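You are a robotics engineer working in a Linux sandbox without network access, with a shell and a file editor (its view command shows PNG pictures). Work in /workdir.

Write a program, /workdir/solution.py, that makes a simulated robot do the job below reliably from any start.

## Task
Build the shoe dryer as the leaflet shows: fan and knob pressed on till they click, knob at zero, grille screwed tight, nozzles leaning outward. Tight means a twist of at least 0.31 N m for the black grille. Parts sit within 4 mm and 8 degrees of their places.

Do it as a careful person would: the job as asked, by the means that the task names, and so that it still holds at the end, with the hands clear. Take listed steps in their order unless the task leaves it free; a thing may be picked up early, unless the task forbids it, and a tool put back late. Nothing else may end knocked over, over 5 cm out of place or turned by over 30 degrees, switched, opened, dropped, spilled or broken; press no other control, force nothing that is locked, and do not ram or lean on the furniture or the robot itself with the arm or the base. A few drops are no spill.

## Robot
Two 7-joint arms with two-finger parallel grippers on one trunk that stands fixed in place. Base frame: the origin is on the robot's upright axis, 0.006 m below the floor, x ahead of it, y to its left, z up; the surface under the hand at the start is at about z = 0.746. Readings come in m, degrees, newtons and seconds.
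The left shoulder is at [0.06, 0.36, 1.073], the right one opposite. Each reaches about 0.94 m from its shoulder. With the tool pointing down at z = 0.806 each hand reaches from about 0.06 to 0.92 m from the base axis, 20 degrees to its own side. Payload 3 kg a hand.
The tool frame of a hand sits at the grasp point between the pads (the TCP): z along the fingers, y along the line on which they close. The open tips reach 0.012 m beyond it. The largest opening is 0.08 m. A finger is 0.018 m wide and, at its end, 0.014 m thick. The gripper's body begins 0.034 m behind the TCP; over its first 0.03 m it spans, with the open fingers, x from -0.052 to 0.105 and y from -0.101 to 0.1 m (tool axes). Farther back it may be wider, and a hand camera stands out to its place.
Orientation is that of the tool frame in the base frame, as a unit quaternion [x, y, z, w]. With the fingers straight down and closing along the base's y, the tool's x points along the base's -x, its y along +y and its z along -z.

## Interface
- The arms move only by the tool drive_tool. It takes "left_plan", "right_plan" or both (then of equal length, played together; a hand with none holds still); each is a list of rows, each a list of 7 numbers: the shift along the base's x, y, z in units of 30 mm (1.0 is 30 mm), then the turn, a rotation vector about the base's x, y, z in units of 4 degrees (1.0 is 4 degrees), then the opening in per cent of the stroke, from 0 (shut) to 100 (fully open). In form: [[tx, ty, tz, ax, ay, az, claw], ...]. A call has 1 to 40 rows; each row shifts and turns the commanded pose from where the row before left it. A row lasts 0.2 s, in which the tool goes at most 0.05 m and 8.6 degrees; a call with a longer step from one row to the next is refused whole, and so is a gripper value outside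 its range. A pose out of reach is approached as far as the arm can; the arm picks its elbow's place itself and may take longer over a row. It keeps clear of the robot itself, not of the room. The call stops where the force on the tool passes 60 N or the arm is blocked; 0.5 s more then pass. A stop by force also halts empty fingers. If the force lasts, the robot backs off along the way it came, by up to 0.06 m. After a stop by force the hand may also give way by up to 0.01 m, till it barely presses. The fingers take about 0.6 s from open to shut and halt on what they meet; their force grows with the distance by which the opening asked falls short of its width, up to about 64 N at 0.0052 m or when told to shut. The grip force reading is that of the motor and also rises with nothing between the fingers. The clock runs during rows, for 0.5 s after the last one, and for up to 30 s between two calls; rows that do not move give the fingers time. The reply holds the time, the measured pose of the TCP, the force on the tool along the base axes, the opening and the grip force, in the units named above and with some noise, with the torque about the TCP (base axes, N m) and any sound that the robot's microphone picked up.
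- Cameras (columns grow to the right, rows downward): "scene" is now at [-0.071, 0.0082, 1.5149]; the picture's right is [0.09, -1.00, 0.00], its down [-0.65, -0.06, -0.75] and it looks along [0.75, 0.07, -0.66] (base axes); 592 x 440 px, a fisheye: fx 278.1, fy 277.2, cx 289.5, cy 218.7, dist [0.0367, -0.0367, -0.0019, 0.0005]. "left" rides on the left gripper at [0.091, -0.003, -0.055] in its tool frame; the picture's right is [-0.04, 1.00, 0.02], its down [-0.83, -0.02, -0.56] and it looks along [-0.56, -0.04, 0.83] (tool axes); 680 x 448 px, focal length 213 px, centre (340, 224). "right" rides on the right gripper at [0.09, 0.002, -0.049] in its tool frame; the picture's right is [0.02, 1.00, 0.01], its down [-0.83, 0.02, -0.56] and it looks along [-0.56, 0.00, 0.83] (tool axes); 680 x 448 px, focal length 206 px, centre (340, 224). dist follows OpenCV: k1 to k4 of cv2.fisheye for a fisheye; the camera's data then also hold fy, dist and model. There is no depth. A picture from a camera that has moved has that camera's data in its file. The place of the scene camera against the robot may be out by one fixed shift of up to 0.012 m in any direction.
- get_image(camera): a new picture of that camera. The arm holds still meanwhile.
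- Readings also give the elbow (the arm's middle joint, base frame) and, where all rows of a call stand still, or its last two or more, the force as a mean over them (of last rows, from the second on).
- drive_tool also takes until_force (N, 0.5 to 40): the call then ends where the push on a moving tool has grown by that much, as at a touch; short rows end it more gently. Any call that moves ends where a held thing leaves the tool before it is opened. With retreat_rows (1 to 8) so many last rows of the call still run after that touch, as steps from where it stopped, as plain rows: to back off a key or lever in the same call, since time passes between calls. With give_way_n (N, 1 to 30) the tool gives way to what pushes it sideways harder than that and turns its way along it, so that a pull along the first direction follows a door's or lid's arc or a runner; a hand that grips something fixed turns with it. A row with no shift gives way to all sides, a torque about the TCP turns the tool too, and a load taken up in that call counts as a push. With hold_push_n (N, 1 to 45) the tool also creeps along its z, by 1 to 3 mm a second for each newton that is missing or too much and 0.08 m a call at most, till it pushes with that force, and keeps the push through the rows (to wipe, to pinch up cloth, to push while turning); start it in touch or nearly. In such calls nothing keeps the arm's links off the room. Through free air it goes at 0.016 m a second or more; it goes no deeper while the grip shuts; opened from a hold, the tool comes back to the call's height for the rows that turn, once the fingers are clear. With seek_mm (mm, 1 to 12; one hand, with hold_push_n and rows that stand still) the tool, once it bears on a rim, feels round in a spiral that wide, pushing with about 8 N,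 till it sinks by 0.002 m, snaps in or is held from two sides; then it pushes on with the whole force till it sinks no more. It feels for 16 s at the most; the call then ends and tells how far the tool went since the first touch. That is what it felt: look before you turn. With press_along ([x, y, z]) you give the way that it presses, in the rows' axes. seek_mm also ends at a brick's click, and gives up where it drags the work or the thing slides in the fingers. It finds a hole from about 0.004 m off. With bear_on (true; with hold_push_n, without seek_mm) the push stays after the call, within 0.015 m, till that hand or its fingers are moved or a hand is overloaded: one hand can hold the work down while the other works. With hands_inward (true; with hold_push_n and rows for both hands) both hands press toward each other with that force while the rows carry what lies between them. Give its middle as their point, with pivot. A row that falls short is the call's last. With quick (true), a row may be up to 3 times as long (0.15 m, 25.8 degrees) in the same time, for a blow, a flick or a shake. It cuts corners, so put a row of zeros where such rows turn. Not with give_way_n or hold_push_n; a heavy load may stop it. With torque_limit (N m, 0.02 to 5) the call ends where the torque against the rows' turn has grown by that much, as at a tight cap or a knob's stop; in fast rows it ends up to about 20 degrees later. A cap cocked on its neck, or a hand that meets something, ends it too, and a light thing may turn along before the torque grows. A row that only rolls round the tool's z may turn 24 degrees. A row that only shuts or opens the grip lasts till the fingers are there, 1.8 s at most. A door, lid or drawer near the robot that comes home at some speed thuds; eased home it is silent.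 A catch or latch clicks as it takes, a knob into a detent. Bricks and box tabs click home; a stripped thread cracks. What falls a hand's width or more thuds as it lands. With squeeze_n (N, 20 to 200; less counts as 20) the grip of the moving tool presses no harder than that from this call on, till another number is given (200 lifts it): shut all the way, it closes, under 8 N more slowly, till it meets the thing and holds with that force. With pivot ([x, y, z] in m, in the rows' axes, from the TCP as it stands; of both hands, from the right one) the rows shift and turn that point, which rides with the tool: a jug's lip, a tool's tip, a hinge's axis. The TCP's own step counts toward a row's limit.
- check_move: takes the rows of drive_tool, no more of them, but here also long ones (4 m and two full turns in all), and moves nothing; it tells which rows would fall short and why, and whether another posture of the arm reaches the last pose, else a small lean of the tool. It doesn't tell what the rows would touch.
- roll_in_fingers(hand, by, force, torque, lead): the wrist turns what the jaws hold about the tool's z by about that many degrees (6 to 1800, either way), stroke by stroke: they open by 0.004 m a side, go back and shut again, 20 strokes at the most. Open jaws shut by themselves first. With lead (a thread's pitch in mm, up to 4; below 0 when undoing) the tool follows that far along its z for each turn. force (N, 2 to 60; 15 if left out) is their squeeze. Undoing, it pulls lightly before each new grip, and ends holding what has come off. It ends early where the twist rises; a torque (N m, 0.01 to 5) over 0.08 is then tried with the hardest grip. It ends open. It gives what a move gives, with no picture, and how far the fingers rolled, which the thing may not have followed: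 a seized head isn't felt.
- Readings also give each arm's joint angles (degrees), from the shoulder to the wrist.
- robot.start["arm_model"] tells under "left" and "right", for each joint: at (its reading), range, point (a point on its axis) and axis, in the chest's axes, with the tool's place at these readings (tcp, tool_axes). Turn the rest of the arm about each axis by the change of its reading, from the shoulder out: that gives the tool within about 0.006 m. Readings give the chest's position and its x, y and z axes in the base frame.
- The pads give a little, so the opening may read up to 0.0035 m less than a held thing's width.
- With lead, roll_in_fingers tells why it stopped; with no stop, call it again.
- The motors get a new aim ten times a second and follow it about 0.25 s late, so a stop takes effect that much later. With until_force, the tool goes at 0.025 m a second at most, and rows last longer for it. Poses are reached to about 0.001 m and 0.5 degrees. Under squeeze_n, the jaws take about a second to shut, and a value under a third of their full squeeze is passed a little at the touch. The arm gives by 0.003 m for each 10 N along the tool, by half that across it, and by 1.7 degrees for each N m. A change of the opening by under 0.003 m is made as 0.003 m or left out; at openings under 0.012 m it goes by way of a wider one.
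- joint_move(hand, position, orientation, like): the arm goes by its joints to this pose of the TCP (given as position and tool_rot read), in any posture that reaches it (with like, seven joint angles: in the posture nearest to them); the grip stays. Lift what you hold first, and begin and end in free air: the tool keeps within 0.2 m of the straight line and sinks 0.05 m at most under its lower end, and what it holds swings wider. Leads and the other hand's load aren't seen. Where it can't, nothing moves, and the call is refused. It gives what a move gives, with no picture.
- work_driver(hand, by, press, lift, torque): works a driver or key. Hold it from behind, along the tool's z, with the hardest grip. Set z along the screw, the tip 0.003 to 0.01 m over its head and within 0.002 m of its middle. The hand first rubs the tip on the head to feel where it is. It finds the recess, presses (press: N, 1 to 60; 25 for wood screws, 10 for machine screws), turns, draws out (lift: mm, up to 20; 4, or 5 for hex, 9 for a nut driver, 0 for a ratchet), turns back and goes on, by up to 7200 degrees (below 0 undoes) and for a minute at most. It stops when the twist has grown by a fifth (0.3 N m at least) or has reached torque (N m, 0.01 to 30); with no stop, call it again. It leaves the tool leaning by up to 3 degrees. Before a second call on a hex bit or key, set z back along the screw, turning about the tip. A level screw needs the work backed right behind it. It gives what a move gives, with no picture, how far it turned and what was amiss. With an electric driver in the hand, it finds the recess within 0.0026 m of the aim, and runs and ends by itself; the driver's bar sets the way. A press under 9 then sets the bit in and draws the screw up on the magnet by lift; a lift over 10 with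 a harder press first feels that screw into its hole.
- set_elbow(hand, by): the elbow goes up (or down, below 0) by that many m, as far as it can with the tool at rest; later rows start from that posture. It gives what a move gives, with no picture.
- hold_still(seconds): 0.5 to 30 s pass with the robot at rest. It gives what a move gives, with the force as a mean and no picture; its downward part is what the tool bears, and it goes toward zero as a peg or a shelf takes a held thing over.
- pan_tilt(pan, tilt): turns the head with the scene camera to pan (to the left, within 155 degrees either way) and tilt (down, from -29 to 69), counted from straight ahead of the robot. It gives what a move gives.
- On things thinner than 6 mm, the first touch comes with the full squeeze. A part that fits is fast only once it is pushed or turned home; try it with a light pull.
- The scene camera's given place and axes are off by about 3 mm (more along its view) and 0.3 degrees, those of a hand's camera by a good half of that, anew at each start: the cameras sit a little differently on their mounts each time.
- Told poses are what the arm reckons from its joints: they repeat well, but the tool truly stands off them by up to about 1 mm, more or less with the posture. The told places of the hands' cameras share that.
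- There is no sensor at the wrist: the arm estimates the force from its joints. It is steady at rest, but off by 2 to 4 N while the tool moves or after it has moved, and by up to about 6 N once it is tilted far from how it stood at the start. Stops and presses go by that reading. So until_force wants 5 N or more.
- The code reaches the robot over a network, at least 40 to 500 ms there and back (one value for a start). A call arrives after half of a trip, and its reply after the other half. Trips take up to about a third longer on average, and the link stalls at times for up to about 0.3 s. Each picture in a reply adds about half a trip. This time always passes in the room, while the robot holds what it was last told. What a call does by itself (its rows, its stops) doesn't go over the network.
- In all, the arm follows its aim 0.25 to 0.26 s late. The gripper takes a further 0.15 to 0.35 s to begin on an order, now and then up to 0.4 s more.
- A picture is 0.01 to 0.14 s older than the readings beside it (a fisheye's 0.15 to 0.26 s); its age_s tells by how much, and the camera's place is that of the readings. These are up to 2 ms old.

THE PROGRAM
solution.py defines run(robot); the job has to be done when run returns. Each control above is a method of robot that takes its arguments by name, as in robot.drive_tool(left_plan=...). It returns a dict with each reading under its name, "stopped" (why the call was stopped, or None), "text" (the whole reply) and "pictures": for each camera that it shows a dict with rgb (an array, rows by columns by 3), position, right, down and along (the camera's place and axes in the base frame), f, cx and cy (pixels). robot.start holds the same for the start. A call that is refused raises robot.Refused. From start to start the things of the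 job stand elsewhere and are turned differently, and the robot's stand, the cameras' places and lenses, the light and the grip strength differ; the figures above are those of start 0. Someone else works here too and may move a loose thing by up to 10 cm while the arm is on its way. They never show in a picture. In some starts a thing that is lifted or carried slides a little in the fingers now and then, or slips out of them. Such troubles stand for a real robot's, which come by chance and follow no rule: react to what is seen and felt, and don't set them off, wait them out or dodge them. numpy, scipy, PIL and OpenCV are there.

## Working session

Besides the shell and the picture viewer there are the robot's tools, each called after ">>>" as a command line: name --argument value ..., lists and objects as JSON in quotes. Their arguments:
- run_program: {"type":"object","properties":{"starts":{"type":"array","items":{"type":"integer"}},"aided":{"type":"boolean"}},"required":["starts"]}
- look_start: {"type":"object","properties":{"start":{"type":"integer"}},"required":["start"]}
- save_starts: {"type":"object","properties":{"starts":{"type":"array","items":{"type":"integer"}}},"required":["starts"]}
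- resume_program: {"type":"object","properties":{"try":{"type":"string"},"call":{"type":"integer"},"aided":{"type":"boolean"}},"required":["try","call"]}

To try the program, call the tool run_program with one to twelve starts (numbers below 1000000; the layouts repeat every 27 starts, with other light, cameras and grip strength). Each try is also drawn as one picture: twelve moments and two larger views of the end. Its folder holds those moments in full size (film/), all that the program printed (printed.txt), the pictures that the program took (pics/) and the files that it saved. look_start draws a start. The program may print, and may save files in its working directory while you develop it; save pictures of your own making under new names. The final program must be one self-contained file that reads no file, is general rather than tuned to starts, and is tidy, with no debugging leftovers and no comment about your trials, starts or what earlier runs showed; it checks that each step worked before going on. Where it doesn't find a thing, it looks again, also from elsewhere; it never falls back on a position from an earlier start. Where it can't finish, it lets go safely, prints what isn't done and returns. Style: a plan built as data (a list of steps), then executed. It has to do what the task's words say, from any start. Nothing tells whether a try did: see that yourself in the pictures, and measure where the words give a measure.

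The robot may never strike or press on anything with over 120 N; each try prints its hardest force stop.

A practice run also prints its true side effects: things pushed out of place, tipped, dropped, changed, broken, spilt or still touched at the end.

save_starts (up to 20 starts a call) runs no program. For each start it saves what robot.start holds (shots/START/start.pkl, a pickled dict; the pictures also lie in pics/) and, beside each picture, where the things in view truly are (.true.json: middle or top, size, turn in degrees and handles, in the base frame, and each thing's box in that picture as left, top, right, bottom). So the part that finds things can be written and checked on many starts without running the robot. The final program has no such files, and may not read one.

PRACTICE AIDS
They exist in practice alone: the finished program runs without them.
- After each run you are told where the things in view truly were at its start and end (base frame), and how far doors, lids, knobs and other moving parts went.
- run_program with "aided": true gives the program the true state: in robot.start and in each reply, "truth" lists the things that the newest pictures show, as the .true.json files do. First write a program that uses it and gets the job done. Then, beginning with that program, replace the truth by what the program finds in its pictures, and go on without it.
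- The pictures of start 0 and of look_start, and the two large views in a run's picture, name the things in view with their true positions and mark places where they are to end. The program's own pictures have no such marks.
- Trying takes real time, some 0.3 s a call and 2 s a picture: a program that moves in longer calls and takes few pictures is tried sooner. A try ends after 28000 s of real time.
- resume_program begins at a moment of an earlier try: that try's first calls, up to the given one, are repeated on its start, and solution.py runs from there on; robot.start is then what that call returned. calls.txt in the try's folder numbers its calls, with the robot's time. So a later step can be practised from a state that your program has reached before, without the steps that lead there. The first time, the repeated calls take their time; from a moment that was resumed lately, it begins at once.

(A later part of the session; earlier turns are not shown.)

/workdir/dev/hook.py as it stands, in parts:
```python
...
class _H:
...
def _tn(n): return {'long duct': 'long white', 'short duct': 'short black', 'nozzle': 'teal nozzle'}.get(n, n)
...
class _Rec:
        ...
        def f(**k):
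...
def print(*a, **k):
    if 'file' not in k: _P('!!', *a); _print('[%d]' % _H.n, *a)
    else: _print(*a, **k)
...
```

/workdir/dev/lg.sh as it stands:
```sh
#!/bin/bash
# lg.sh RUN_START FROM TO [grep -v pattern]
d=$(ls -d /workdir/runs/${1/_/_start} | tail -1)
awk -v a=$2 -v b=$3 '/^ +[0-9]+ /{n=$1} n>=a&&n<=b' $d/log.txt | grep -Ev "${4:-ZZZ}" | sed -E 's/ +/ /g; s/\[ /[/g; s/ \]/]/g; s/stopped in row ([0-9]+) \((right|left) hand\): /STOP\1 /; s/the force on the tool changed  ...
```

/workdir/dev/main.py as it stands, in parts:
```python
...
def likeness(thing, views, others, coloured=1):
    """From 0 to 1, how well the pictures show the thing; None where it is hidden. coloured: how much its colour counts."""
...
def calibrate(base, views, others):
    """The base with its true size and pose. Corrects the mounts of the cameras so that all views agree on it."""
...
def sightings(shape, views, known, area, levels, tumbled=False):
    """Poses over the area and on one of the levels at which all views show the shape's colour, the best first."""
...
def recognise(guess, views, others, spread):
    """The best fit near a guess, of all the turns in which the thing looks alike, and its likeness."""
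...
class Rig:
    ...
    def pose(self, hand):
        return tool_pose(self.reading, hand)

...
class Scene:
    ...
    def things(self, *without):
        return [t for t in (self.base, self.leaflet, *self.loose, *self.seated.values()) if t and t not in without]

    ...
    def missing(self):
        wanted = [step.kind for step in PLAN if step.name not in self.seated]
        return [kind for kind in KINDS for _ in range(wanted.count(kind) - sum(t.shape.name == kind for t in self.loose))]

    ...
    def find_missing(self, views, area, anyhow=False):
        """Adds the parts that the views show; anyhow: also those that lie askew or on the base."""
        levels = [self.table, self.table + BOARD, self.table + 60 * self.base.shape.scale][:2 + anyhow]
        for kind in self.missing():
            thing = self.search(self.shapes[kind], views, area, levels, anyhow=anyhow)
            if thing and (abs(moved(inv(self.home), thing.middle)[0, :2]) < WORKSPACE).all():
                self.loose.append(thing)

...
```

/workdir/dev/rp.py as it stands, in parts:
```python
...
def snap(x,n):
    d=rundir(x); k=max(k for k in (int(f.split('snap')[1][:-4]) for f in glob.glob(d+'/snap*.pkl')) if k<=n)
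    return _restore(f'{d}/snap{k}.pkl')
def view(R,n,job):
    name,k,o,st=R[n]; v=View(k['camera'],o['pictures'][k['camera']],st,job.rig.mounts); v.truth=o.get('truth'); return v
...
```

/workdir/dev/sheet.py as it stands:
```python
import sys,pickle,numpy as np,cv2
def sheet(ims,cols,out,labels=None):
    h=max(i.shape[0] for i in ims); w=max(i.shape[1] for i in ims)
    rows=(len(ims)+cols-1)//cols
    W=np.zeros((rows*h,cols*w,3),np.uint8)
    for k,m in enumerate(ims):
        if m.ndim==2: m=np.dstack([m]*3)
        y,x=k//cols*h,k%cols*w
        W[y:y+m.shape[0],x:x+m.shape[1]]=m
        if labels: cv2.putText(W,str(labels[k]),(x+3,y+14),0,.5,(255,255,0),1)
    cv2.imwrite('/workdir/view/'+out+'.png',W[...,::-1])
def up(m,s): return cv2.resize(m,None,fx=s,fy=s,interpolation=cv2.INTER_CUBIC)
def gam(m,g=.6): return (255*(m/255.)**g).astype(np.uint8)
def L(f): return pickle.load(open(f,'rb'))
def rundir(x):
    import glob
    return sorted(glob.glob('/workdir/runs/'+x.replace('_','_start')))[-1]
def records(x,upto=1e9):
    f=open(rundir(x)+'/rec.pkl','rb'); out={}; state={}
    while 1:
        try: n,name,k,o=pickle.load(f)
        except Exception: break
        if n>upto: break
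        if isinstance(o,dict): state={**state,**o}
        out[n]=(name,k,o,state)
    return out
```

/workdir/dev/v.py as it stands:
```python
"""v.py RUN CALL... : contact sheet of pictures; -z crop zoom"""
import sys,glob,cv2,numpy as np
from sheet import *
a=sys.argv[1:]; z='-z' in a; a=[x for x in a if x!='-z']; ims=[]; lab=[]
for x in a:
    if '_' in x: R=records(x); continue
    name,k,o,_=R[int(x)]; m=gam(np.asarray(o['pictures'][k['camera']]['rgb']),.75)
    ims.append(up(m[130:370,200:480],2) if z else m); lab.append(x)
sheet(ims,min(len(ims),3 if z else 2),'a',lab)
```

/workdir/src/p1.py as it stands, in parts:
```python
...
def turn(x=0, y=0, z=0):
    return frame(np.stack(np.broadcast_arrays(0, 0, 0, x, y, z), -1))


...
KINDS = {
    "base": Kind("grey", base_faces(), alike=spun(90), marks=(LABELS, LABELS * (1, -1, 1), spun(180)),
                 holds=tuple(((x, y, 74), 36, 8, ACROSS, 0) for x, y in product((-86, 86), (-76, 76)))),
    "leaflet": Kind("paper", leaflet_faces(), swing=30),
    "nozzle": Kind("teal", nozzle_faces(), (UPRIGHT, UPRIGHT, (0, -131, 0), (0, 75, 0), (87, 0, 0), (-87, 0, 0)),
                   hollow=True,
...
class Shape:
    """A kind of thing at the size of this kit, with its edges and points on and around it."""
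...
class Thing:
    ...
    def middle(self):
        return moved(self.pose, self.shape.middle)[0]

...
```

View /workdir/view/a.png

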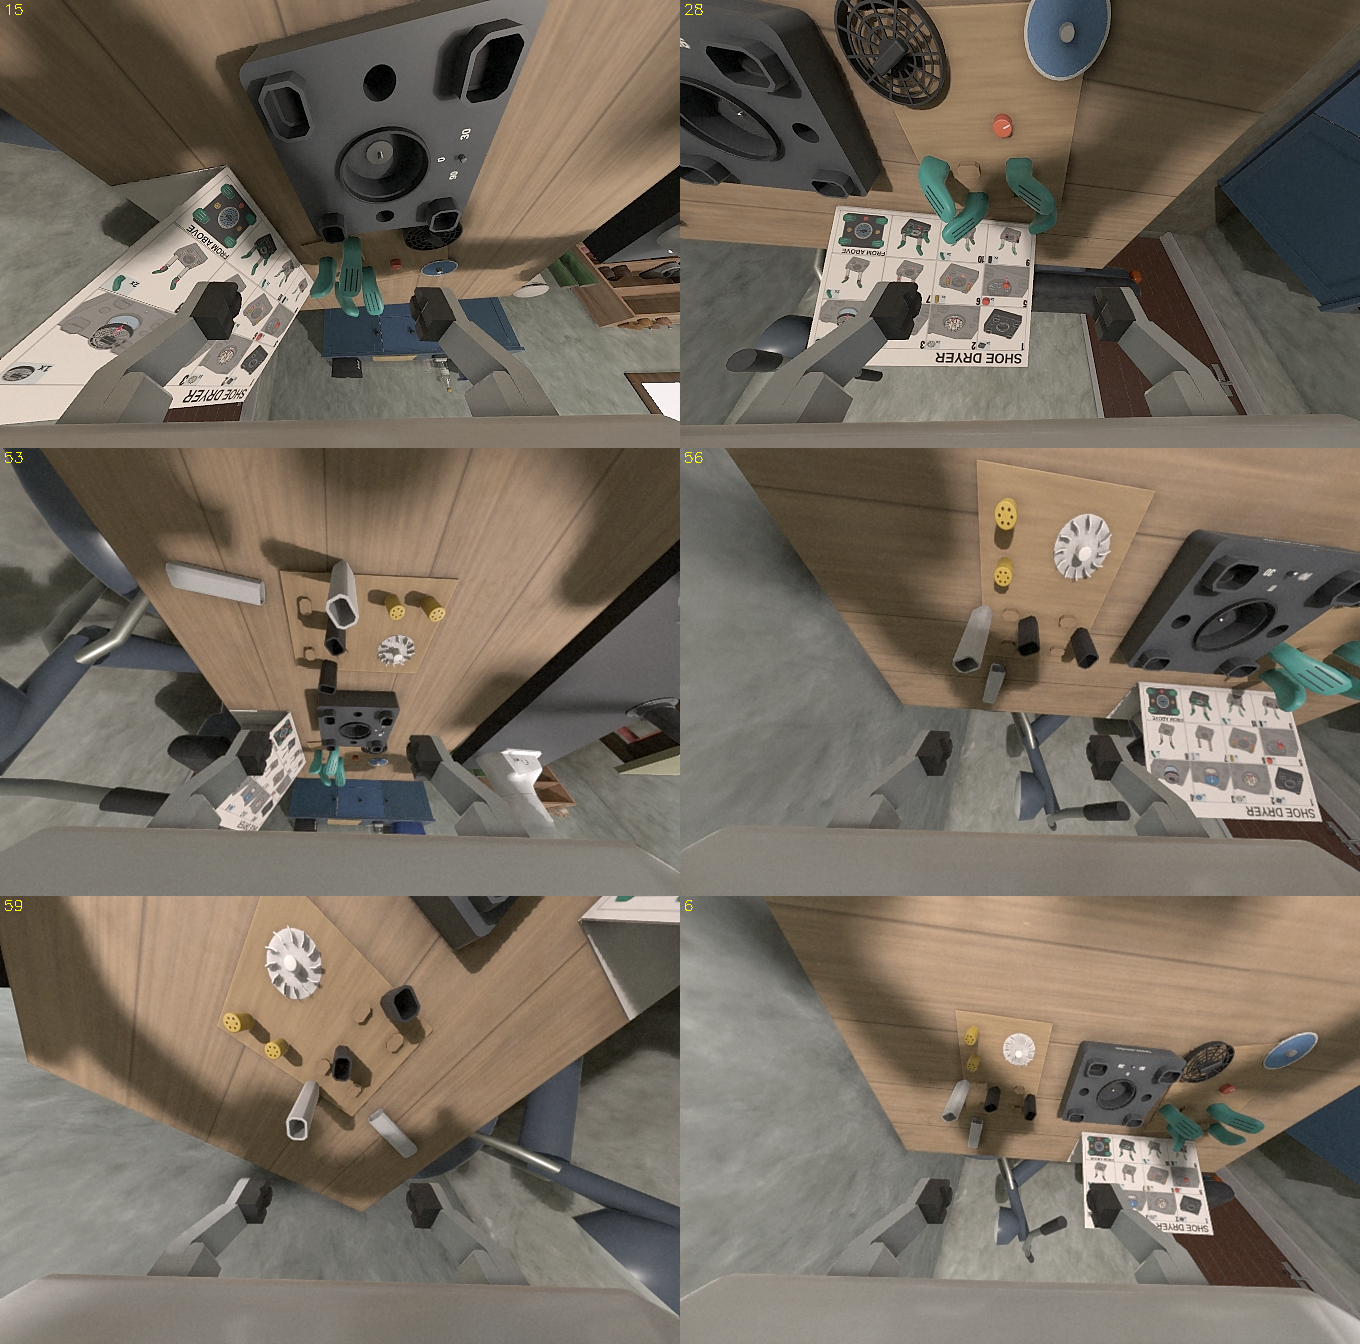

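```bash
cd /workdir/dev; cat > sv.py <<'E'
"""sv.py RUN_S... : replays the survey's search for parts"""
from rp import *
import re
def load(x):
    ns=[int(l.split()[0]) for l in open(rundir(x)+'/log.txt') if 'survey/look_at/look' in l][-12:]
    first=min(k for k in (int(f.split('snap')[1][:-4]) for f in glob.glob(rundir(x)+'/snap*.pkl')) if k>=ns[-1])
    j=snap(x,first); R=records(x,ns[-1]); vs=[view(R,n,j) for n in ns]; sc=j.scene; sc.loose=[]; sc.seated={}
    T={}
    for v in vs:
        for t in v.truth or []: T[t['name'],tuple(np.round(t['centre'],2))]=t
    _H.truth=list(T.values()); sc.base=calibrate(Thing(sc.base.shape,max(sc.home@turn(z=(0,90,180,270)),key=lambda p:p[:3,0]@sc.base.pose[:3,0])),vs,[])
    sc.shapes={k:Shape(k,sc.base.shape.scale) for k in KINDS}
    return sc,vs
def off(t):
    c=[x for x in _H.truth if _tn(t.shape.name) in x['name']]
    return min([norm(np.array(x['centre'])*1000-t.middle) for x in c]+[999])
def go(x):
    sc,vs=load(x); X,Y,_=sc.base.middle; o=x
    for rep in range(int(os.environ.get('N',2))):
        sc.loose=[]; t0=time.time(); sc.find_missing(vs,((X-350,X+400),(Y-650,Y+650)))
        o+=' | %.0fs'%(time.time()-t0)+''.join(' MISS '+m for m in sc.missing())
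        for t in sc.loose:
            s=likeness(t,vs,sc.things(t))
            if off(t)>4: o+=' BAD %s %.0f %s'%(t.shape.name,off(t),s and round(s,2))
    return o
if __name__=='__main__':
    from multiprocessing import Pool
    for r in Pool(2).imap(go,sys.argv[1:]): print(r,flush=True)
E
python3 - <<'E'
from sv import *
sc,vs=load('036_21'); X,Y,_=sc.base.middle; area=((X-350,X+400),(Y-650,Y+650))
for kind,n in (('nozzle',4),('long duct',2)):
  sh=sc.shapes[kind]
  for k in range(n):
    best=[]
    for rep in range(3 if k==n-1 else 1):
        t0=time.time(); G=sightings(sh,vs,sc.things(),area,[sc.table,sc.table+8]); t1=time.time()
        F=[recognise(g,vs,sc.things(),(3,3,3,4,4,10)) for g in G[:4]]; best+=F
        print(kind,k,len(G),[(round(s,2),t.middle.round().tolist(),round(off(t))) for s,t in F],[round(off(g)) for g in G[4:]],'%.1f %.1f'%(t1-t0,time.time()-t1))
    sc.loose.append(max(best,key=lambda p:p[0])[1])
E
```

```text
Traceback (most recent call last):
  File "<stdin>", line 2, in <module>
  File "/workdir/dev/sv.py", line 11, in load
    _H.truth=list(T.values()); sc.base=calibrate(Thing(sc.base.shape,max(sc.home@turn(z=(0,90,180,270)),key=lambda p:p[:3,0]@sc.base.pose[:3,0])),vs,[])
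    ^^
NameError: name '_H' is not defined
```

```bash
cd /workdir/dev; sed -i 's/^from rp import \*/from rp import *\nfrom rp import _H,_tn,_err/' sv.py
cat > t14.py <<'E'
from sv import *
sc,vs=load('036_21'); X,Y,_=sc.base.middle; area=((X-350,X+400),(Y-650,Y+650))
for kind,n in (('nozzle',4),('long duct',2)):
  sh=sc.shapes[kind]
  for k in range(n):
    best=[]
    for rep in range(3 if k==n-1 else 1):
        t0=time.time(); G=sightings(sh,vs,sc.things(),area,[sc.table,sc.table+8]); t1=time.time()
        F=[recognise(g,vs,sc.things(),(3,3,3,4,4,10)) for g in G[:4]]; best+=F
        print(kind,k,len(G),[(round(float(s),2),t.middle.round().tolist(),round(off(t))) for s,t in F],[round(off(g)) for g in G[4:]],'%.1f %.1f'%(t1-t0,time.time()-t1))
    sc.loose.append(max(best,key=lambda p:p[0])[1])
E
python3 t14.py
```

```text
nozzle 0 20 [(0.52, [717.0, 378.0, 789.0], 1), (0.32, [793.0, 422.0, 786.0], 6), (0.58, [734.0, 239.0, 790.0], 1), (0.22, [811.0, 288.0, 789.0], 14)] [21, 28, 48, 46, 39, 37, 28, 47, 38, 39, 41, 33, 47, 37, 28, 47] 0.8 0.8
nozzle 1 13 [(0.44, [791.0, 418.0, 789.0], 1), (0.52, [717.0, 378.0, 789.0], 1), (0.55, [801.0, 278.0, 790.0], 1), (0.17, [727.0, 392.0, 743.0], 49)] [29, 39, 33, 48, 27, 40, 44, 45, 28] 0.4 0.9
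nozzle 2 17 [(0.51, [717.0, 378.0, 789.0], 1), (0.44, [791.0, 418.0, 789.0], 1), (0.21, [711.0, 363.0, 789.0], 17), (0.21, [795.0, 410.0, 768.0], 22)] [33, 39, 38, 40, 33, 36, 48, 36, 36, 39, 29, 49, 38] 0.4 0.9
nozzle 3 12 [(0.47, [791.0, 418.0, 789.0], 1), (0.18, [788.0, 408.0, 762.0], 29), (0.13, [809.0, 455.0, 761.0], 50), (0.16, [788.0, 420.0, 760.0], 29)] [49, 51, 41, 39, 43, 39, 34, 36] 0.4 0.9
nozzle 3 12 [(0.48, [791.0, 418.0, 789.0], 1), (0.21, [788.0, 405.0, 766.0], 26), (0.15, [802.0, 448.0, 751.0], 50), (0.12, [817.0, 429.0, 764.0], 38)] [49, 43, 45, 39, 47, 33, 28, 42] 0.4 0.9
nozzle 3 11 [(0.47, [791.0, 418.0, 789.0], 1), (0.21, [795.0, 410.0, 768.0], 23), (0.14, [807.0, 455.0, 759.0], 51), (0.13, [802.0, 450.0, 752.0], 51)] [31, 41, 56, 45, 33, 36, 35] 0.4 0.9
long duct 0 15 [(0.63, [865.0, -379.0, 745.0], 2), (0.44, [878.0, -382.0, 745.0], 14), (0.62, [663.0, -381.0, 807.0], 1), (0.22, [877.0, 111.0, 801.0], 494)] [542, 359, 491, 484, 482, 594, 614, 587, 529, 530, 565] 0.5 1.2
long duct 1 18 [(0.62, [663.0, -381.0, 807.0], 1), (0.35, [896.0, 140.0, 752.0], 521), (0.45, [875.0, 114.0, 810.0], 498), (0.27, [337.0, -637.0, 750.0], 419)] [489, 501, 202, 530, 501, 637, 598, 615, 382, 332, 297, 573, 566, 573] 0.5 1.2
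long duct 1 19 [(0.62, [663.0, -381.0, 807.0], 1), (0.21, [879.0, 104.0, 798.0], 487), (0.27, [340.0, -637.0, 750.0], 416), (0.3, [870.0, 119.0, 751.0], 499)] [536, 201, 19, 187, 515, 482, 369, 513, 593, 223, 179, 614, 536, 570, 999] 0.5 1.1
long duct 1 18 [(0.62, [663.0, -381.0, 807.0], 1), (0.19, [398.0, -632.0, 751.0], 369), (0.25, [356.0, -639.0, 750.0], 405), (0.24, [883.0, 105.0, 800.0], 488)] [433, 527, 478, 511, 509, 640, 188, 616, 221, 595, 586, 536, 528, 570] 0.5 1.0
```

```bash
cd /workdir/dev; W=150 ./lg.sh 036_16 80 151 "fly/|straighten|raise_elbow|travel/" | grep img; W=170 ./lg.sh 036_15 668 684 | tail -8; grep -E "ROUTE.*set_down" ../runs/036_start15/log.txt
```

```text
 80 img left lifts_alone/watch/look
 84 img left insert/watch/look
 100 img left look_around/look_at/look
 102 img left look_around/look_at/look
 104 img left look_around/look_at/look
 117 img right approach/watch/look
 129 img left look_around/look_at/look
 133 img left look_around/look_at/look
 138 img left look_around/look_at/look
 141 img left look_around/look_at/look
 144 img left look_around/look_at/look
 147 img left look_around/look_at/look
 151 img left approach/watch/look
 679 t1095 L fly/travel/drive 5 [-8.9 -74. -1.2] -> [342.4 -14.6 1015.6] F [-1.3 -1.7 -0.3] Tz 0.24 w80.0 E38
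 680 img left look_around/look_at/look
 681 t1097 L fly/travel/drive 5 [24.9 -60.9 6.] -> [367.2 -75.6 1022.1] F [-1.6 -0.4 -0.4] Tz 0.12 w80.0 E2
 682 t1099 L fly/travel/drive 5 [17.5 -62.7 -5.4] -> [383.5 -133. 1016.9] F [-2.1 -1.6 -0.3] Tz 0.07 w80.0 E16 left hand out of reach, approached as far as the arm can: r
 683 t1100 L travel/reach/drive 1 [1.2 -5.2 -1.7] -> [383.7 -133.5 1017.3] F [-0.9 -1.7 -1.4] Tz 0.08 w80.0 E16 left hand out of reach, approached as far as the arm can: 
!! second low nozzle: the left arm stopped: out of reach
== STEP second low nozzle 2 call 683 t 1099.8 cpu 103
 684 t1102 L fly/travel/drive 6 [68.3 202.6 71.9] -> [451.8 69.8 1089.3] F [-1.4 -1.7 -0.7] Tz 0.1 w80.0 E5
  ROUTE nozzle [683.5 301.7 798.5] pick left g16 lean0 set_down left g16 lean0
```

```bash
cd /workdir/dev; python3 - <<'E'
from rp import *
R=records('036_15',683); print(R[683][2]['text'][-700:]); print(R[683][3]['left_joint angles'])
for n in (406,500,617,663): print([(t.shape.name,t.middle.round()) for t in snap('036_15',n).scene.loose if t.shape.name=='nozzle'])
E
grep -E "ROUTE|!!|search nozzle" ../runs/036_start15/log.txt | cut -c1-170 | sed -n 5,24p; python3 v.py 036_16 84 100 129 133 138 151
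```

```text
6, -15.7, 63.3, 118.7]
left_elbow: [0.1491, 0.2391, 1.363]
left hand out of reach, approached as far as the arm can: row 1 (row 1: the arm would meet the other arm; short by 0.006 m and 3.0 degrees)
right_position: [0.34, -0.3102, 1.0905]
right_tool_rot: [0.001, 1.0, 0.001, -0.001]
right_contact_force: [0.5, -0.6, 0.4]
right_torque: [0.02, 0.08, 0.02]
right_gripper_width: 0.0465
right_gripper_force: 0.1
right_joint angles: [9.8, -51.1, 0.2, 158.8, 0.3, 72.4, 9.9]
right_elbow: [-0.1311, -0.3929, 1.3359]
left joints allow a turn about the tool's z of: [330.0, 0.0]
chest position: [0.0001, -0.0, 1.0731]
chest axes: [[1.0, 0.0, 0.0], [0.0, 1.0, 0.0], [0.0, 0.0, 1.0]]
head pan, tilt: [29.1, 60.0]
[45.3, 13.0, 15.3, 109.6, -15.7, 63.3, 118.7]
[('nozzle', array([664., 430., 799.])), ('nozzle', array([734., 451., 798.])), ('nozzle', array([ 418., -108.,  791.]))]
[('nozzle', array([664., 430., 799.])), ('nozzle', array([734., 451., 798.])), ('nozzle', array([ 418., -108.,  791.]))]
[('nozzle', array([665., 428., 798.])), ('nozzle', array([298.,  95., 829.]))]
[('nozzle', array([298.,  95., 829.]))]
  ROUTE fan [ 617.8 -189.4  760.9] pick left g195 lean0 insert left g195 lean0
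  ROUTE filter [532.3 465.8 757.6] pick left g13 lean10 insert left g13 lean10
  ROUTE grille [550.2 251.5 764.9] pick left g14 lean25 insert left g14 lean25
  ROUTE nozzle [683.5 301.7 798.5] pick left g16 lean0 set_down left g16 lean0
  ROUTE knob [644.9 336.9 757. ] pick left g125 lean0 insert left g125 lean0
  ROUTE cartridge [ 592.1 -295.3  771.8] pick right g310 lean0 insert right g310 lean0
  ROUTE cartridge [ 701.1 -294.   772. ] pick right g310 lean0 insert right g310 lean0
  ROUTE long duct [ 815.6 -218.8  814.7] pick right g138 lean20 insert right g138 lean20
  ROUTE long duct [ 747.3 -130.6  815.2] pick right g19 lean0 insert right g19 lean0
  ROUTE nozzle [766.3 342.1 798.7] pick left g15 lean5 insert left g15 lean5
  ROUTE nozzle [ 418.2 -107.5  790.5] pick left g55 lean0 insert left g55 lean0
!! second high nozzle: the nozzle is not where it was
      search nozzle (array([271.7, 150.2, 793.7]), 'err [-0.3 -2.8  3.7] yaw -1 tilt 0.0/0')
      search nozzle None
      search nozzle None
      search nozzle None
      search nozzle (array([297.6,  95.5, 829.1]), 'err [ 25.6 -57.5  39.1] yaw -70 tilt 64.8/0')
  ROUTE nozzle [734.4 448.8 798.2] pick left g141 lean0 insert left g141 lean0
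  ROUTE short duct [ 802.  -312.3  786.6] pick right g111 lean0 insert right g111 lean0
  ROUTE short duct [ 754.8 -305.9  786.8] pick right g111 lean0 insert right g111 lean0
```

View /workdir/view/a.png

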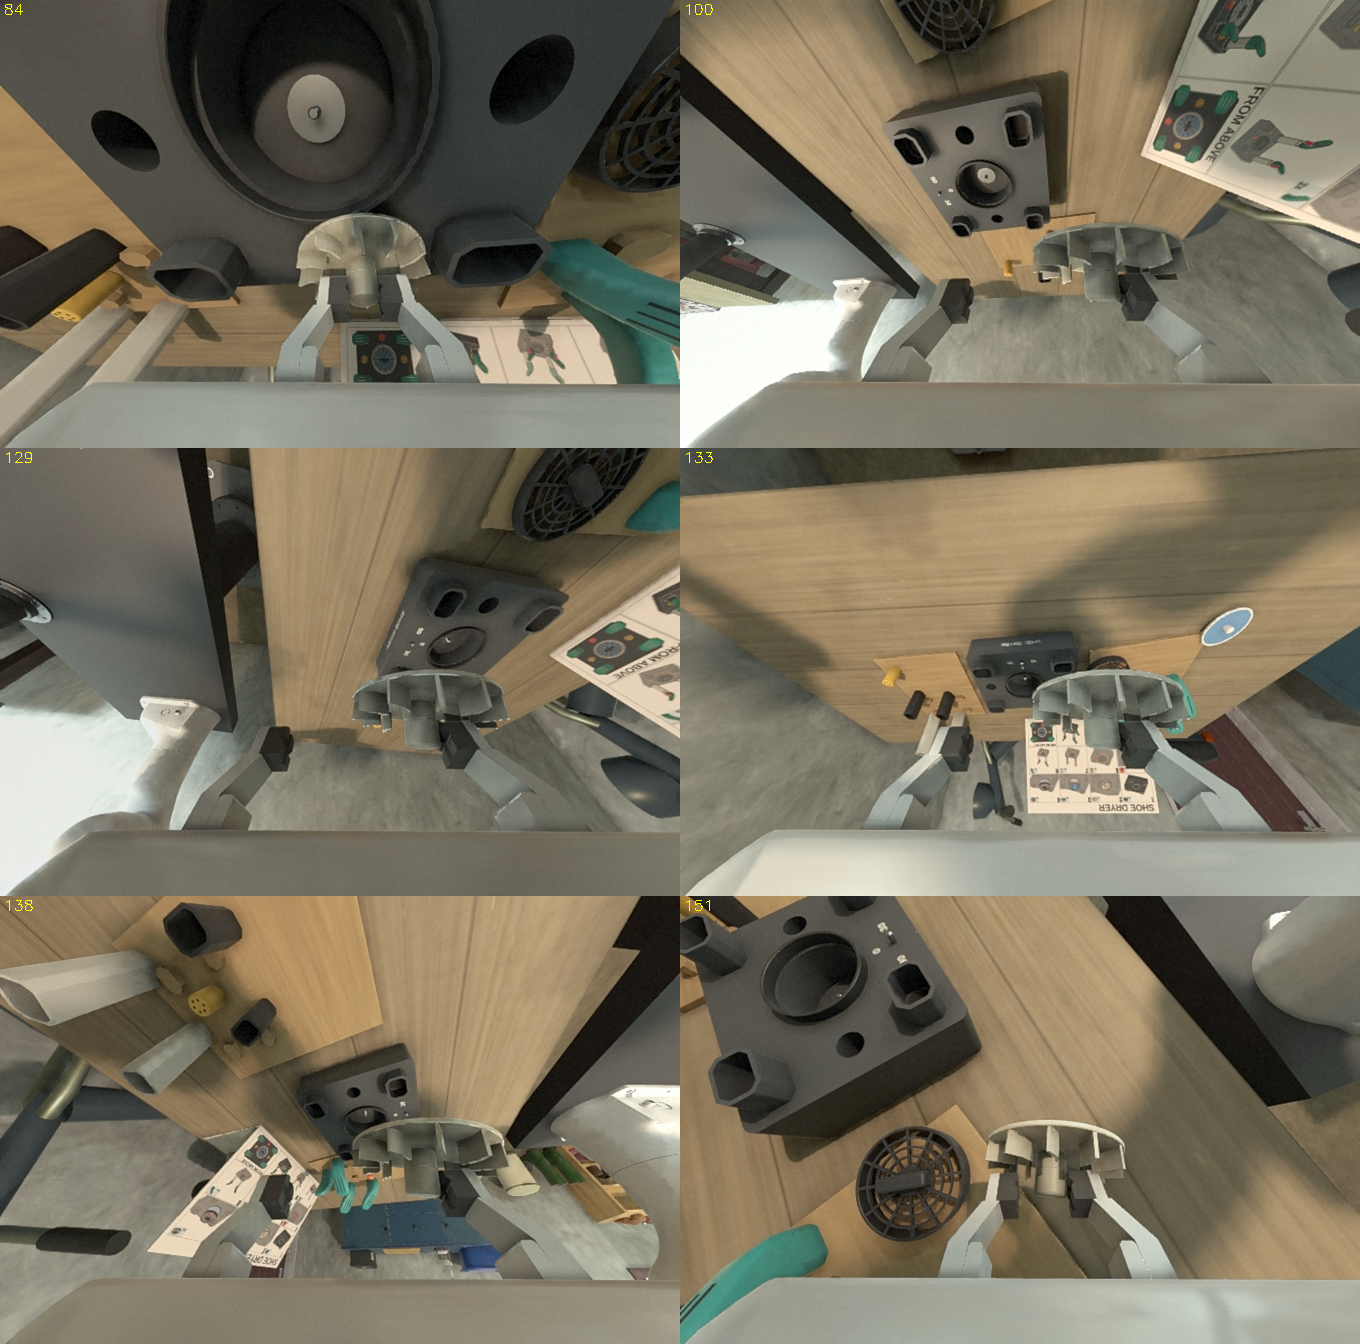

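```bash
cd /workdir/dev; cat > tr.py <<'E'
"""tr.py RUN_S NAME FROM TO: true places of things as they change"""
from sheet import *
R=records(sys.argv[1],int(sys.argv[4])); seen=[]
for n,(name,k,o,st) in R.items():
    if n<int(sys.argv[3]) or not isinstance(o,dict) or name!='get_image': continue
    for t in o.get('truth') or []:
        if sys.argv[2] in t['name']:
            c=np.array(t['centre'])*1000; m=[s for s in seen if np.linalg.norm(s[0]-c)<3]
            if m: m[0][3]=n
            else: seen.append([c,t['tilt'],n,n])
for s in seen: print(s[0].round(),'tilt',s[1],'calls',s[2],s[3])
E
python3 tr.py 036_15 "teal nozzle" 200 440; W=150 ./lg.sh 036_15 225 262 "follow|held" | cut -c1-150
```

```text
[734. 452. 798.] tilt 0 calls 201 436
[665. 431. 798.] tilt 0 calls 201 436
[768. 342. 798.] tilt 0 calls 201 367
[411. -94. 790.] tilt 0 calls 201 201
[409. -89. 790.] tilt 0 calls 204 204
[406. -83. 790.] tilt 0 calls 207 207
[401. -75. 790.] tilt 0 calls 212 214
[393. -61. 790.] tilt 0 calls 219 219
[377. -32. 790.] tilt 0 calls 231 231
[373. -26. 790.] tilt 0 calls 235 235
[353.   9. 790.] tilt 0 calls 257 257
[351.  13. 790.] tilt 0 calls 260 260
[348.  18. 790.] tilt 0 calls 263 263
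[345.  23. 790.] tilt 0 calls 266 266
[339.  34. 790.] tilt 0 calls 271 273
[333.  45. 790.] tilt 0 calls 277 277
[325.  59. 790.] tilt 0 calls 282 282
[322.  63. 790.] tilt 0 calls 285 285
[320.  68. 790.] tilt 0 calls 288 288
[317.  73. 790.] tilt 0 calls 291 291
[312.  82. 790.] tilt 0 calls 295 297
[305.  93. 790.] tilt 0 calls 301 301
[300. 103. 790.] tilt 0 calls 304 304
[297. 109. 790.] tilt 0 calls 307 307
[293. 116. 790.] tilt 0 calls 311 311
[290. 121. 790.] tilt 0 calls 314 314
[285. 130. 790.] tilt 0 calls 318 318
[283. 133. 790.] tilt 0 calls 320 320
[278. 141. 790.] tilt 0 calls 324 324
[274. 149. 790.] tilt 0 calls 328 328
[272. 153. 790.] tilt 0 calls 331 436
[732. 451. 813.] tilt 3 calls 370 370
[662. 430. 809.] tilt 3 calls 370 370
[767. 342. 814.] tilt 0 calls 370 370
[766. 342. 809.] tilt 1 calls 382 382
[767. 342. 826.] tilt 1 calls 385 386
[ 752.  -26. 1002.] tilt 1 calls 391 391
[754. -30. 985.] tilt 1 calls 393 393
[755. -29. 963.] tilt 0 calls 400 431
[755. -36. 963.] tilt 5 calls 436 436
 225 t352 L approach/park/straighten joint 1 [0 0 0] hand=left position=[0.34, 0.3699320249016984, 1.09] orientation=[0.0, 1.0, 0.0, 6.123233995736766
 226 t354 R approach/travel/drive 3 [92.8 64. 9.5] -> [433.3 -246.3 1099.4] F [0.5 0.5 0.8] Tz 0.07 w0.0 E13
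 227 t356 R approach/travel/drive 4 [86. 89.3 -31.5] -> [519. -156.4 1068.3] F [0.2 -1.2 -0.9] Tz 0.19 w0.0 E7
 228 t357 R approach/travel/drive 4 [59. 105.3 -77.1] -> [577.9 -51.3 991.5] F [0.4 -1. 0.7] Tz 0.01 w0.0 E16
 229 t359 R approach/travel/drive 4 [16.9 104.9 -116.9] -> [594.2 54.1 874.5] F [1.6 -0.3 2.4] Tz -0.01 w0.0 E29
 230 t359 R travel/reach/drive 1 [0.2 -0.2 -12.3] -> [595.2 52.9 862.] F [1.4 -0.4 1.3] Tz 0.04 w0.0 E31
 231 img right approach/watch/look
 232 t361 R approach/reach/drive 1 [0.2 0.4 -17.1] -> [596. 54.1 845.4] F [0.2 -0.5 1.8] Tz 0.07 w0.0 E31
 233 t361 R approach/reach/drive 1 [-0.2 -0.1 -0.1] -> [594.8 53. 844.8] F [0.1 -0.4 1.6] Tz 0.09 w0.0 E31
 234 t363 R approach/lower/drive 4 [0.1 0.2 -18.] until_force=6 -> [594.7 53.7 828.6] F [-0.6 -0.9 2.1] Tz -0.08 w0.0 E31 STOP4 force
 short 1.6
 235 img right approach/watch/look
 236 t364 R click/bear 1 [-0.1 -0. -3.8] -> [595.1 54.1 828.5] F [-2.1 -1.9 8.8] Tz -0.1 w0.0 E30
 237 t365 R click/bear 1 [-0.2 -0.1 -2.] -> [595.1 54.1 828.4] F [-2.6 -2.8 12.7] Tz -0.1 w0.0 E30
 238 t366 R click/bear 1 [-0.2 -0.2 -1.] -> [595.1 54.1 828.4] F [-2.9 -3.2 14.4] Tz -0.09 w0.0 E31
 239 t367 R click/bear 1 [-0.2 -0.2 -0.6] -> [595.1 54.1 828.4] F [-3.1 -3.2 14.5] Tz -0.1 w0.0 E31
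 240 t368 R click/bear 1 [-0.3 -0.2 -0.5] -> [595.2 54. 828.3] F [-4.4 -2.2 16.1] Tz -0.09 w0.0 E31
 241 t368 R click/bear 1 [-0.4 -0.1 -0.1] -> [595.1 54. 828.3] F [-1.8 -2.3 15.5] Tz -0.09 w0.0 E31
 242 t369 R click/bear 1 [-0.2 -0.2 -4.2] -> [595. 53.8 827.8] F [-5.1 -3.5 21.4] Tz -0.09 w0.0 E31 heard: snap
 243 t370 R click/bear 1 [-0.4 -0.2 -2.7] -> [595. 53.9 827.7] F [-6. -5.7 27.3] Tz -0.09 w0.0 E31
 244 t371 R click/bear 1 [-0.5 -0.4 -1.1] -> [595. 53.9 827.7] F [-4.1 -4.8 28.4] Tz -0.07 w0.0 E31
 245 t372 R click/bear 1 [-0.3 -0.4 -0.8] -> [595. 53.9 827.7] F [-5.1 -3.1 29.5] Tz -0.09 w0.0 E31
 246 t373 R click/bear 1 [-0.4 -0.2 -0.5] -> [595. 53.8 827.7] F [-2.5 -2.1 29.3] Tz -0.08 w0.0 E31
 247 t374 R click/bear 1 [-0.2 -0.1 -0.6] -> [595.1 53.8 827.7] F [-3.1 -2.4 30.9] Tz -0.09 w0.0 E30
 248 t374 R click/lift_off/bear 1 [-0.3 -0.2 7.6] -> [595.1 53.8 827.8] F [5.1 4. 14.9] Tz -0.08 w0.0 E30
 249 t375 R click/lift_off/bear 1 [0.4 0.4 3.5] -> [595. 53.7 827.9] F [4.5 2.2 10.1] Tz -0.09 w0.0 E30
 250 t376 R click/lift_off/bear 1 [0.4 0.2 2.2] -> [594.4 53. 827.8] F [2. 0.5 7.8] Tz -0.1 w0.0 E30
 251 t377 R click/lift_off/bear 1 [0.2 0.1 1.6] -> [594. 52.7 827.8] F [1.2 0.3 4.5] Tz -0.1 w0.0 E30
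 252 t378 R click/lift_off/bear 1 [0.1 0.1 0.8] -> [592.5 52.3 827.6] F [-0.2 0. 4.1] Tz -0.13 w0.0 E31
 253 t379 R click/lift_off/grip 1 [0. 0. 0.] -> [592.4 51.4 827.5] F [-1.4 -2.2 4.7] Tz -0.1 w9.9 E31
 254 t380 R lift_off/back_out/drive 2 [-0.1 -0.6 23.6] -> [591.7 51.4 849.4] F [0.3 -0.7 1.] Tz 0.07 w9.9 E30
== STEP first cartridge 0 call 254 t 379.8 cpu 58
 ROUTE cartridge [592.1 -295.3 771.8] pick right g310 lean0 insert right g310 lean0
 255 t383 R approach/travel/drive 5 [31.1 -179.9 -9.9] -> [623.2 -128.4 840.3] F [-0.3 -0.2 -0.8] Tz 0.04 w32.9 E23
 256 t384 R approach/travel/drive 5 [-31.2 -166.8 -8.2] -> [592. -295.6 831.4] F [2.3 -1. 0.8] Tz 0.18 w32.9 E13
 257 img right approach/watch/look
 258 t385 R approach/reach/drive 1 [0.2 -0.5 -18.8] -> [592.8 -295.5 813.2] F [0.6 -0.7 1.4] Tz 0.04 w32.9 E14
 259 t387 R approach/lower/drive 4 [-0.1 -0.1 -18.4] until_force=6 -> [592.4 -295.8 794.4] F [1.7 -2.3 0.3] Tz 0.06 w32.9 E14
 short -0.5
 260 img right approach/watch/look
 262 t390 R take_hold/close_on/grip 1 [0. 0. 0.] -> [592.5 -295.9 794.7] F [1.5 -2.4 0.3] Tz 0.07 w23.0 E14
```

```bash
cd /workdir/runs; grep -E "ROUTE.*set_down" 02[1-3]*/log.txt 03*/log.txt | sed -E 's/ +/ /g' | cut -c1-120
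```

```text
021_start0/log.txt: ROUTE long duct [723.7 -99.8 822.7] pick right g59 lean0 set_down right g59 lean0
021_start1/log.txt: ROUTE nozzle [753.6 369.9 794.5] pick left g67 lean0 set_down left g67 lean0
021_start13/log.txt: ROUTE short duct [833.4 -98.6 789.2] pick right g108 lean15 set_down right g108 lean15
021_start19/log.txt: ROUTE knob [653.7 445.2 753.2] pick left g92 lean30 set_down left g92 lean30
021_start2/log.txt: ROUTE nozzle [840.5 239.7 799.1] pick left g97 lean0 set_down left g97 lean0
021_start2/log.txt: ROUTE long duct [ 775.2 -375.5 815.1] pick right g19 lean0 set_down right g19 lean0
021_start2/log.txt: ROUTE nozzle [908.9 209.7 799. ] pick left g520 lean51 set_down left g520 lean51
021_start2/log.txt: ROUTE nozzle [882.3 366.9 798.6] pick left g63 lean10 set_down left g63 lean10
021_start2/log.txt: ROUTE nozzle [882.3 366.9 798.6] pick left g63 lean10 set_down left g63 lean10
021_start2/log.txt: ROUTE nozzle [882.3 366.9 798.6] pick left g63 lean10 set_down left g63 lean10
021_start2/log.txt: ROUTE nozzle [882.3 366.9 798.6] pick left g63 lean10 set_down left g63 lean10
021_start2/log.txt: ROUTE nozzle [882.3 366.9 798.6] pick left g63 lean10 set_down left g63 lean10
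021_start2/log.txt: ROUTE nozzle [882.3 366.9 798.6] pick left g63 lean10 set_down left g63 lean10
021_start22/log.txt: ROUTE knob [661.5 235.9 750.6] pick left g236 lean30 set_down left g236 lean30
021_start22/log.txt: ROUTE short duct [ 939.1 -266.6 781.8] pick right g151 lean35 set_down right g151 lean35
021_start4/log.txt: ROUTE nozzle [797.5 154.7 792.6] pick left g51 lean0 set_down left g51 lean0
021_start4/log.txt: ROUTE cartridge [ 643.2 -491.1 745.7] pick right g101 lean20 set_down right g101 lean70
021_start4/log.txt: ROUTE nozzle [920.5 134.6 792.4] pick left g480 lean55 set_down left g480 lean55
021_start4/log.txt: ROUTE nozzle [ 410.1 -133.5 756.3] pick right g8 lean35 set_down right g8 lean40
021_start4/log.txt: ROUTE nozzle [861.8 252.5 791.9] pick left g479 lean55 set_down left g479 lean55
021_start4/log.txt: ROUTE nozzle [921.1 135.8 791.7] pick left g482 lean62 set_down left g482 lean62
021_start4/log.txt: ROUTE nozzle [862.5 250.6 791. ] pick left g456 lean71 set_down left g456 lean70
021_start5/log.txt: ROUTE knob [602.6 414. 757.1] pick left g200 lean30 set_down left g200 lean30
021_start5/log.txt: ROUTE long duct [ 870.9 -262.7 818.3] pick right g140 lean10 set_down right g140 lean10
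021_start5/log.txt: ROUTE cartridge [ 940.4 -192. 772.8] pick right g233 lean40 set_down right g233 lean40
021_start5/log.txt: ROUTE short duct [ 834. -141.8 788. ] pick right g20 lean10 set_down right g20 lean10
021_start6/log.txt: ROUTE nozzle [775.7 336. 805.9] pick left g16 lean0 set_down left g16 lean0
021_start6/log.txt: ROUTE nozzle [879.9 370.8 806.1] pick left g492 lean55 set_down left g492 lean55
021_start6/log.txt: ROUTE short duct [ 501.9 -193.5 763. ] pick right g512 lean40 set_down right g512 lean50
021_start6/log.txt: ROUTE nozzle [864.2 472.8 806.4] pick left g491 lean55 set_down left g491 lean55
021_start9/log.txt: ROUTE long duct [867.8 187. 817.9] pick left g641 lean13 set_down left g641 lean0
021_start9/log.txt: ROUTE short duct [416.1 264.8 766. ] pick left g700 lean25 set_down left g700 lean65
021_start9/log.txt: ROUTE long duct [709. 249.8 820.4] pick left g62 lean15 set_down left g62 lean15
021_start9/log.txt: ROUTE nozzle [416.7 210.7 798.5] pick left g90 lean25 set_down left g90 lean25
023_start14/log.txt: ROUTE long duct [ 758.9 -234.7 822. ] pick right g59 lean0 set_down right g59 lean0
023_start14/log.txt: ROUTE short duct [ 756.6 -118.8 768.2] pick left g512 lean40 set_down left g512 lean50
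023_start2/log.txt: ROUTE nozzle [840.7 239.7 798.7] pick left g99 lean0 set_down left g99 lean0
023_start2/log.txt: ROUTE long duct [ 775.1 -375.2 815.1] pick right g59 lean0 set_down right g59 lean0
023_start2/log.txt: ROUTE nozzle [909.2 209.8 799.1] pick left g517 lean48 set_down left g517 lean48
023_start2/log.txt: ROUTE nozzle [953.4 309.5 798.6] pick left g492 lean70 set_down left g492 lean70
023_start4/log.txt: ROUTE nozzle [797.5 154.7 792.3] pick left g51 lean0 set_down left g51 lean0
023_start4/log.txt: ROUTE cartridge [ 643.2 -491. 745.9] pick right g263 lean20 set_down right g263 lean70
023_start4/log.txt: ROUTE nozzle [920.7 134.5 791.7] pick left g483 lean58 set_down left g483 lean58
023_start4/log.txt: ROUTE nozzle [861.7 251.9 791.8] pick left g481 lean55 set_down left g481 lean55
023_start4/log.txt: ROUTE nozzle [920.8 136. 791.6] pick left g485 lean66 set_down left g485 lean66
031_start1/log.txt: ROUTE nozzle [753.6 369.7 795. ] pick left g67 lean0 set_down left g67 lean0
031_start2/log.txt: ROUTE nozzle [840.6 239.5 798.8] pick left g152 lean5 set_down left g152 lean5
031_start2/log.txt: ROUTE nozzle [909. 209.7 799. ] pick left g548 lean46 set_down left g548 lean46
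031_start23/log.txt: ROUTE nozzle [692.9 533.7 808.1] pick left g78 lean0 set_down left g78 lean0
031_start23/log.txt: ROUTE long duct [ 798.6 -167.3 768.1] pick right g677 lean15 set_down right g677 lean15
031_start23/log.txt: ROUTE cartridge [ 816.7 -109.1 761. ] pick right g789 lean5 set_down right g789 lean5
031_start23/log.txt: ROUTE long duct [336. 387.1 767.5] pick right g9 lean40 set_down right g9 lean50
031_start25/log.txt: ROUTE knob [580.4 622.5 747. ] pick left g128 lean30 set_down left g128 lean30
031_start25/log.txt: ROUTE short duct [794.2 105.6 777.3] pick left g22 lean5 set_down left g22 lean5
031_start25/log.txt: ROUTE cartridge [855.6 59.1 755. ] pick left g127 lean60 set_down left g127 lean60
031_start4/log.txt: ROUTE nozzle [797.6 154.6 792.5] pick left g51 lean0 set_down left g51 lean0
031_start4/log.txt: ROUTE cartridge [ 642.7 -490.8 745.4] pick right g263 lean20 set_down right g263 lean70
031_start4/log.txt: ROUTE nozzle [920.9 134.5 791.6] pick left g485 lean58 set_down left g485 lean58
031_start4/log.txt: ROUTE nozzle [855.6 217.2 800.1] pick left g48 lean4 set_down left g48 lean4
031_start4/log.txt: ROUTE nozzle [425.5 -57.4 755.8] pick left g8 lean35 set_down left g8 lean40
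031_start4/log.txt: ROUTE nozzle [935.1 242.1 791. ] pick left g483 lean55 set_down left g483 lean55
031_start4/log.txt: ROUTE nozzle [561.6 97.1 756. ] pick left g573 lean35 set_down left g573 lean70
036_start11/log.txt: ROUTE nozzle [740.5 337.6 798.9] pick left g67 lean0 set_down left g67 lean0
036_start11/log.txt: ROUTE cartridge [ 727.2 -405.1 772.4] pick right g234 lean50 set_down right g234 lean50
036_start13/log.txt: ROUTE short duct [833.8 -99.5 789.2] pick right g521 lean15 set_down right g521 lean15
036_start13/log.txt: ROUTE short duct [ 907.9 -302.9 755.5] pick right g490 lean20 set_down right g490 lean70
036_start15/log.txt: ROUTE nozzle [683.5 301.7 798.5] pick left g16 lean0 set_down left g16 lean0
036_start16/log.txt: ROUTE knob [604.8 553.9 764.5] pick left g343 lean20 set_down left g343 lean20
036_start17/log.txt: ROUTE knob [692.1 361.1 753.8] pick left g412 lean10 set_down left g412 lean10
036_start17/log.txt: ROUTE cartridge [ 730.6 -294.9 771.2] pick right g180 lean50 set_down right g180 lean50
036_start20/log.txt: ROUTE long duct [ 835.8 -165.6 827.8] pick right g58 lean5 set_down right g58 lean5
036_start20/log.txt: ROUTE short duct [ 720.1 -147.9 797.8] pick right g22 lean0 set_down right g22 lean0
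036_start20/log.txt: ROUTE cartridge [909.5 -77. 774.6] pick right g44 lean40 set_down right g44 lean40
036_start21/log.txt: ROUTE nozzle [717. 378. 789.6] pick left g203 lean35 set_down left g203 lean35
036_start21/log.txt: ROUTE long duct [ 865.1 -378.6 744.6] pick right g724 lean15 set_down right g724 lean75
036_start22/log.txt: ROUTE knob [661.5 235.4 750.4] pick left g236 lean30 set_down left g236 lean30
036_start22/log.txt: ROUTE short duct [ 938.8 -265.9 782.2] pick right g105 lean35 set_down right g105 lean35
036_start3/log.txt: ROUTE nozzle [794.2 303.2 792.7] pick left g17 lean5 set_down left g17 lean5
036_start6/log.txt: ROUTE cartridge [ 689.6 -253.1 781. ] pick right g94 lean0 set_down right g94 lean0
036_start6/log.txt: ROUTE nozzle [879.9 370.1 807.1] pick left g658 lean41 set_down left g658 lean41
036_start7/log.txt: ROUTE cartridge [ 701.4 -262. 773.9] pick right g310 lean0 set_down right g310 lean0
036_start7/log.txt: ROUTE cartridge [ 800.5 -255.5 772.9] pick right g19 lean60 set_down right g19 lean60
036_start7/log.txt: ROUTE long duct [ 846.4 -193.9 816.5] pick right g141 lean5 set_down right g141 lean5
036_start7/log.txt: ROUTE short duct [ 832.1 -280. 788.2] pick right g22 lean0 set_down right g22 lean0
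036_start7/log.txt: ROUTE cartridge [ 933.5 -310.2 753.5] pick right g688 lean30 set_down right g688 lean30
```

```bash
cd /workdir/dev; cat > t15.py <<'E'
from sheet import *
for x in sys.argv[1:]:
    f=open(rundir(x)+'/rec.pkl','rb'); seen=[]
    while 1:
        try: n,name,k,o=pickle.load(f)
        except Exception: break
        if name!='get_image' or not isinstance(o,dict): continue
        for t in o.get('truth') or []:
            c=np.array(t['centre'])*1000
            if c[0]<490 and 'board' not in t['name'] and t['foot_top_z'][0]<.76 and t['tilt']<3 and ('nozzle' in t['name'] or 'duct' in t['name'] or 'cartr' in t['name']):
                m=[s for s in seen if np.linalg.norm(s[0]-c)<3]
                if m: m[0][3]=n
                else: seen.append([c,t['name'][:6],n,n])
    print(x,*['%s %d,%d %d-%d;'%(s[1],*s[0][:2],s[2],s[3]) for s in seen[:3]+seen[3:][-2:]],len(seen))
E
python3 t15.py 021_1 021_2 021_4 021_6 023_2 023_4 031_1 031_2 031_23 031_4 036_11 036_21 036_3 036_6 036_7 036_20 036_13; df -h /workdir | tail -1; du -sh ../runs
```

```text
021_1 0
021_2 teal n 453,-74 270-1568; long w 483,225 397-462; long w 483,225 464-464; 3
021_4 teal n 428,-165 272-272; teal n 429,-165 277-568; yellow 473,10 408-494; teal n 472,11 708-717; teal n 472,11 719-719; 7
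021_6 teal n 460,-9 323-918; short  437,112 1121-1130; 2
023_2 teal n 453,-74 284-498; long w 483,226 379-441; long w 483,226 443-443; teal n 453,-74 500-500; 4
023_4 teal n 428,-165 282-282; teal n 429,-164 287-534; yellow 474,10 405-416; yellow 473,10 418-418; teal n 429,-165 536-536; 5
031_1 0
031_2 teal n 453,-74 276-631; teal n 453,-74 633-633; teal n 453,78 768-789; teal n 453,77 791-791; 4
031_23 teal n 419,98 210-552; 1
031_4 teal n 428,-166 295-295; teal n 428,-166 300-591; yellow 473,11 420-431; teal n 462,-49 1037-1046; teal n 462,-48 1048-1048; 12
036_11 teal n 363,-139 255-475; yellow 396,10 361-372; yellow 396,11 375-375; teal n 363,-139 478-478; 4
036_21 teal n 338,-105 226-226; teal n 338,-105 231-586; 2
036_3 teal n 394,-6 387-574; teal n 394,-5 577-577; 2
036_6 yellow 469,140 406-425; teal n 460,-8 506-576; 2
036_7 yellow 450,129 324-343; yellow 449,128 346-346; long w 448,-22 387-489; long w 448,-22 492-492; short  422,278 645-645; 6
036_20 long w 438,-58 324-409; short  410,243 345-563; yellow 409,94 367-378; 3
036_13 short  367,94 535-552; 1
/dev/vda        252G   20G   62G  24% /
18G	../runs
```

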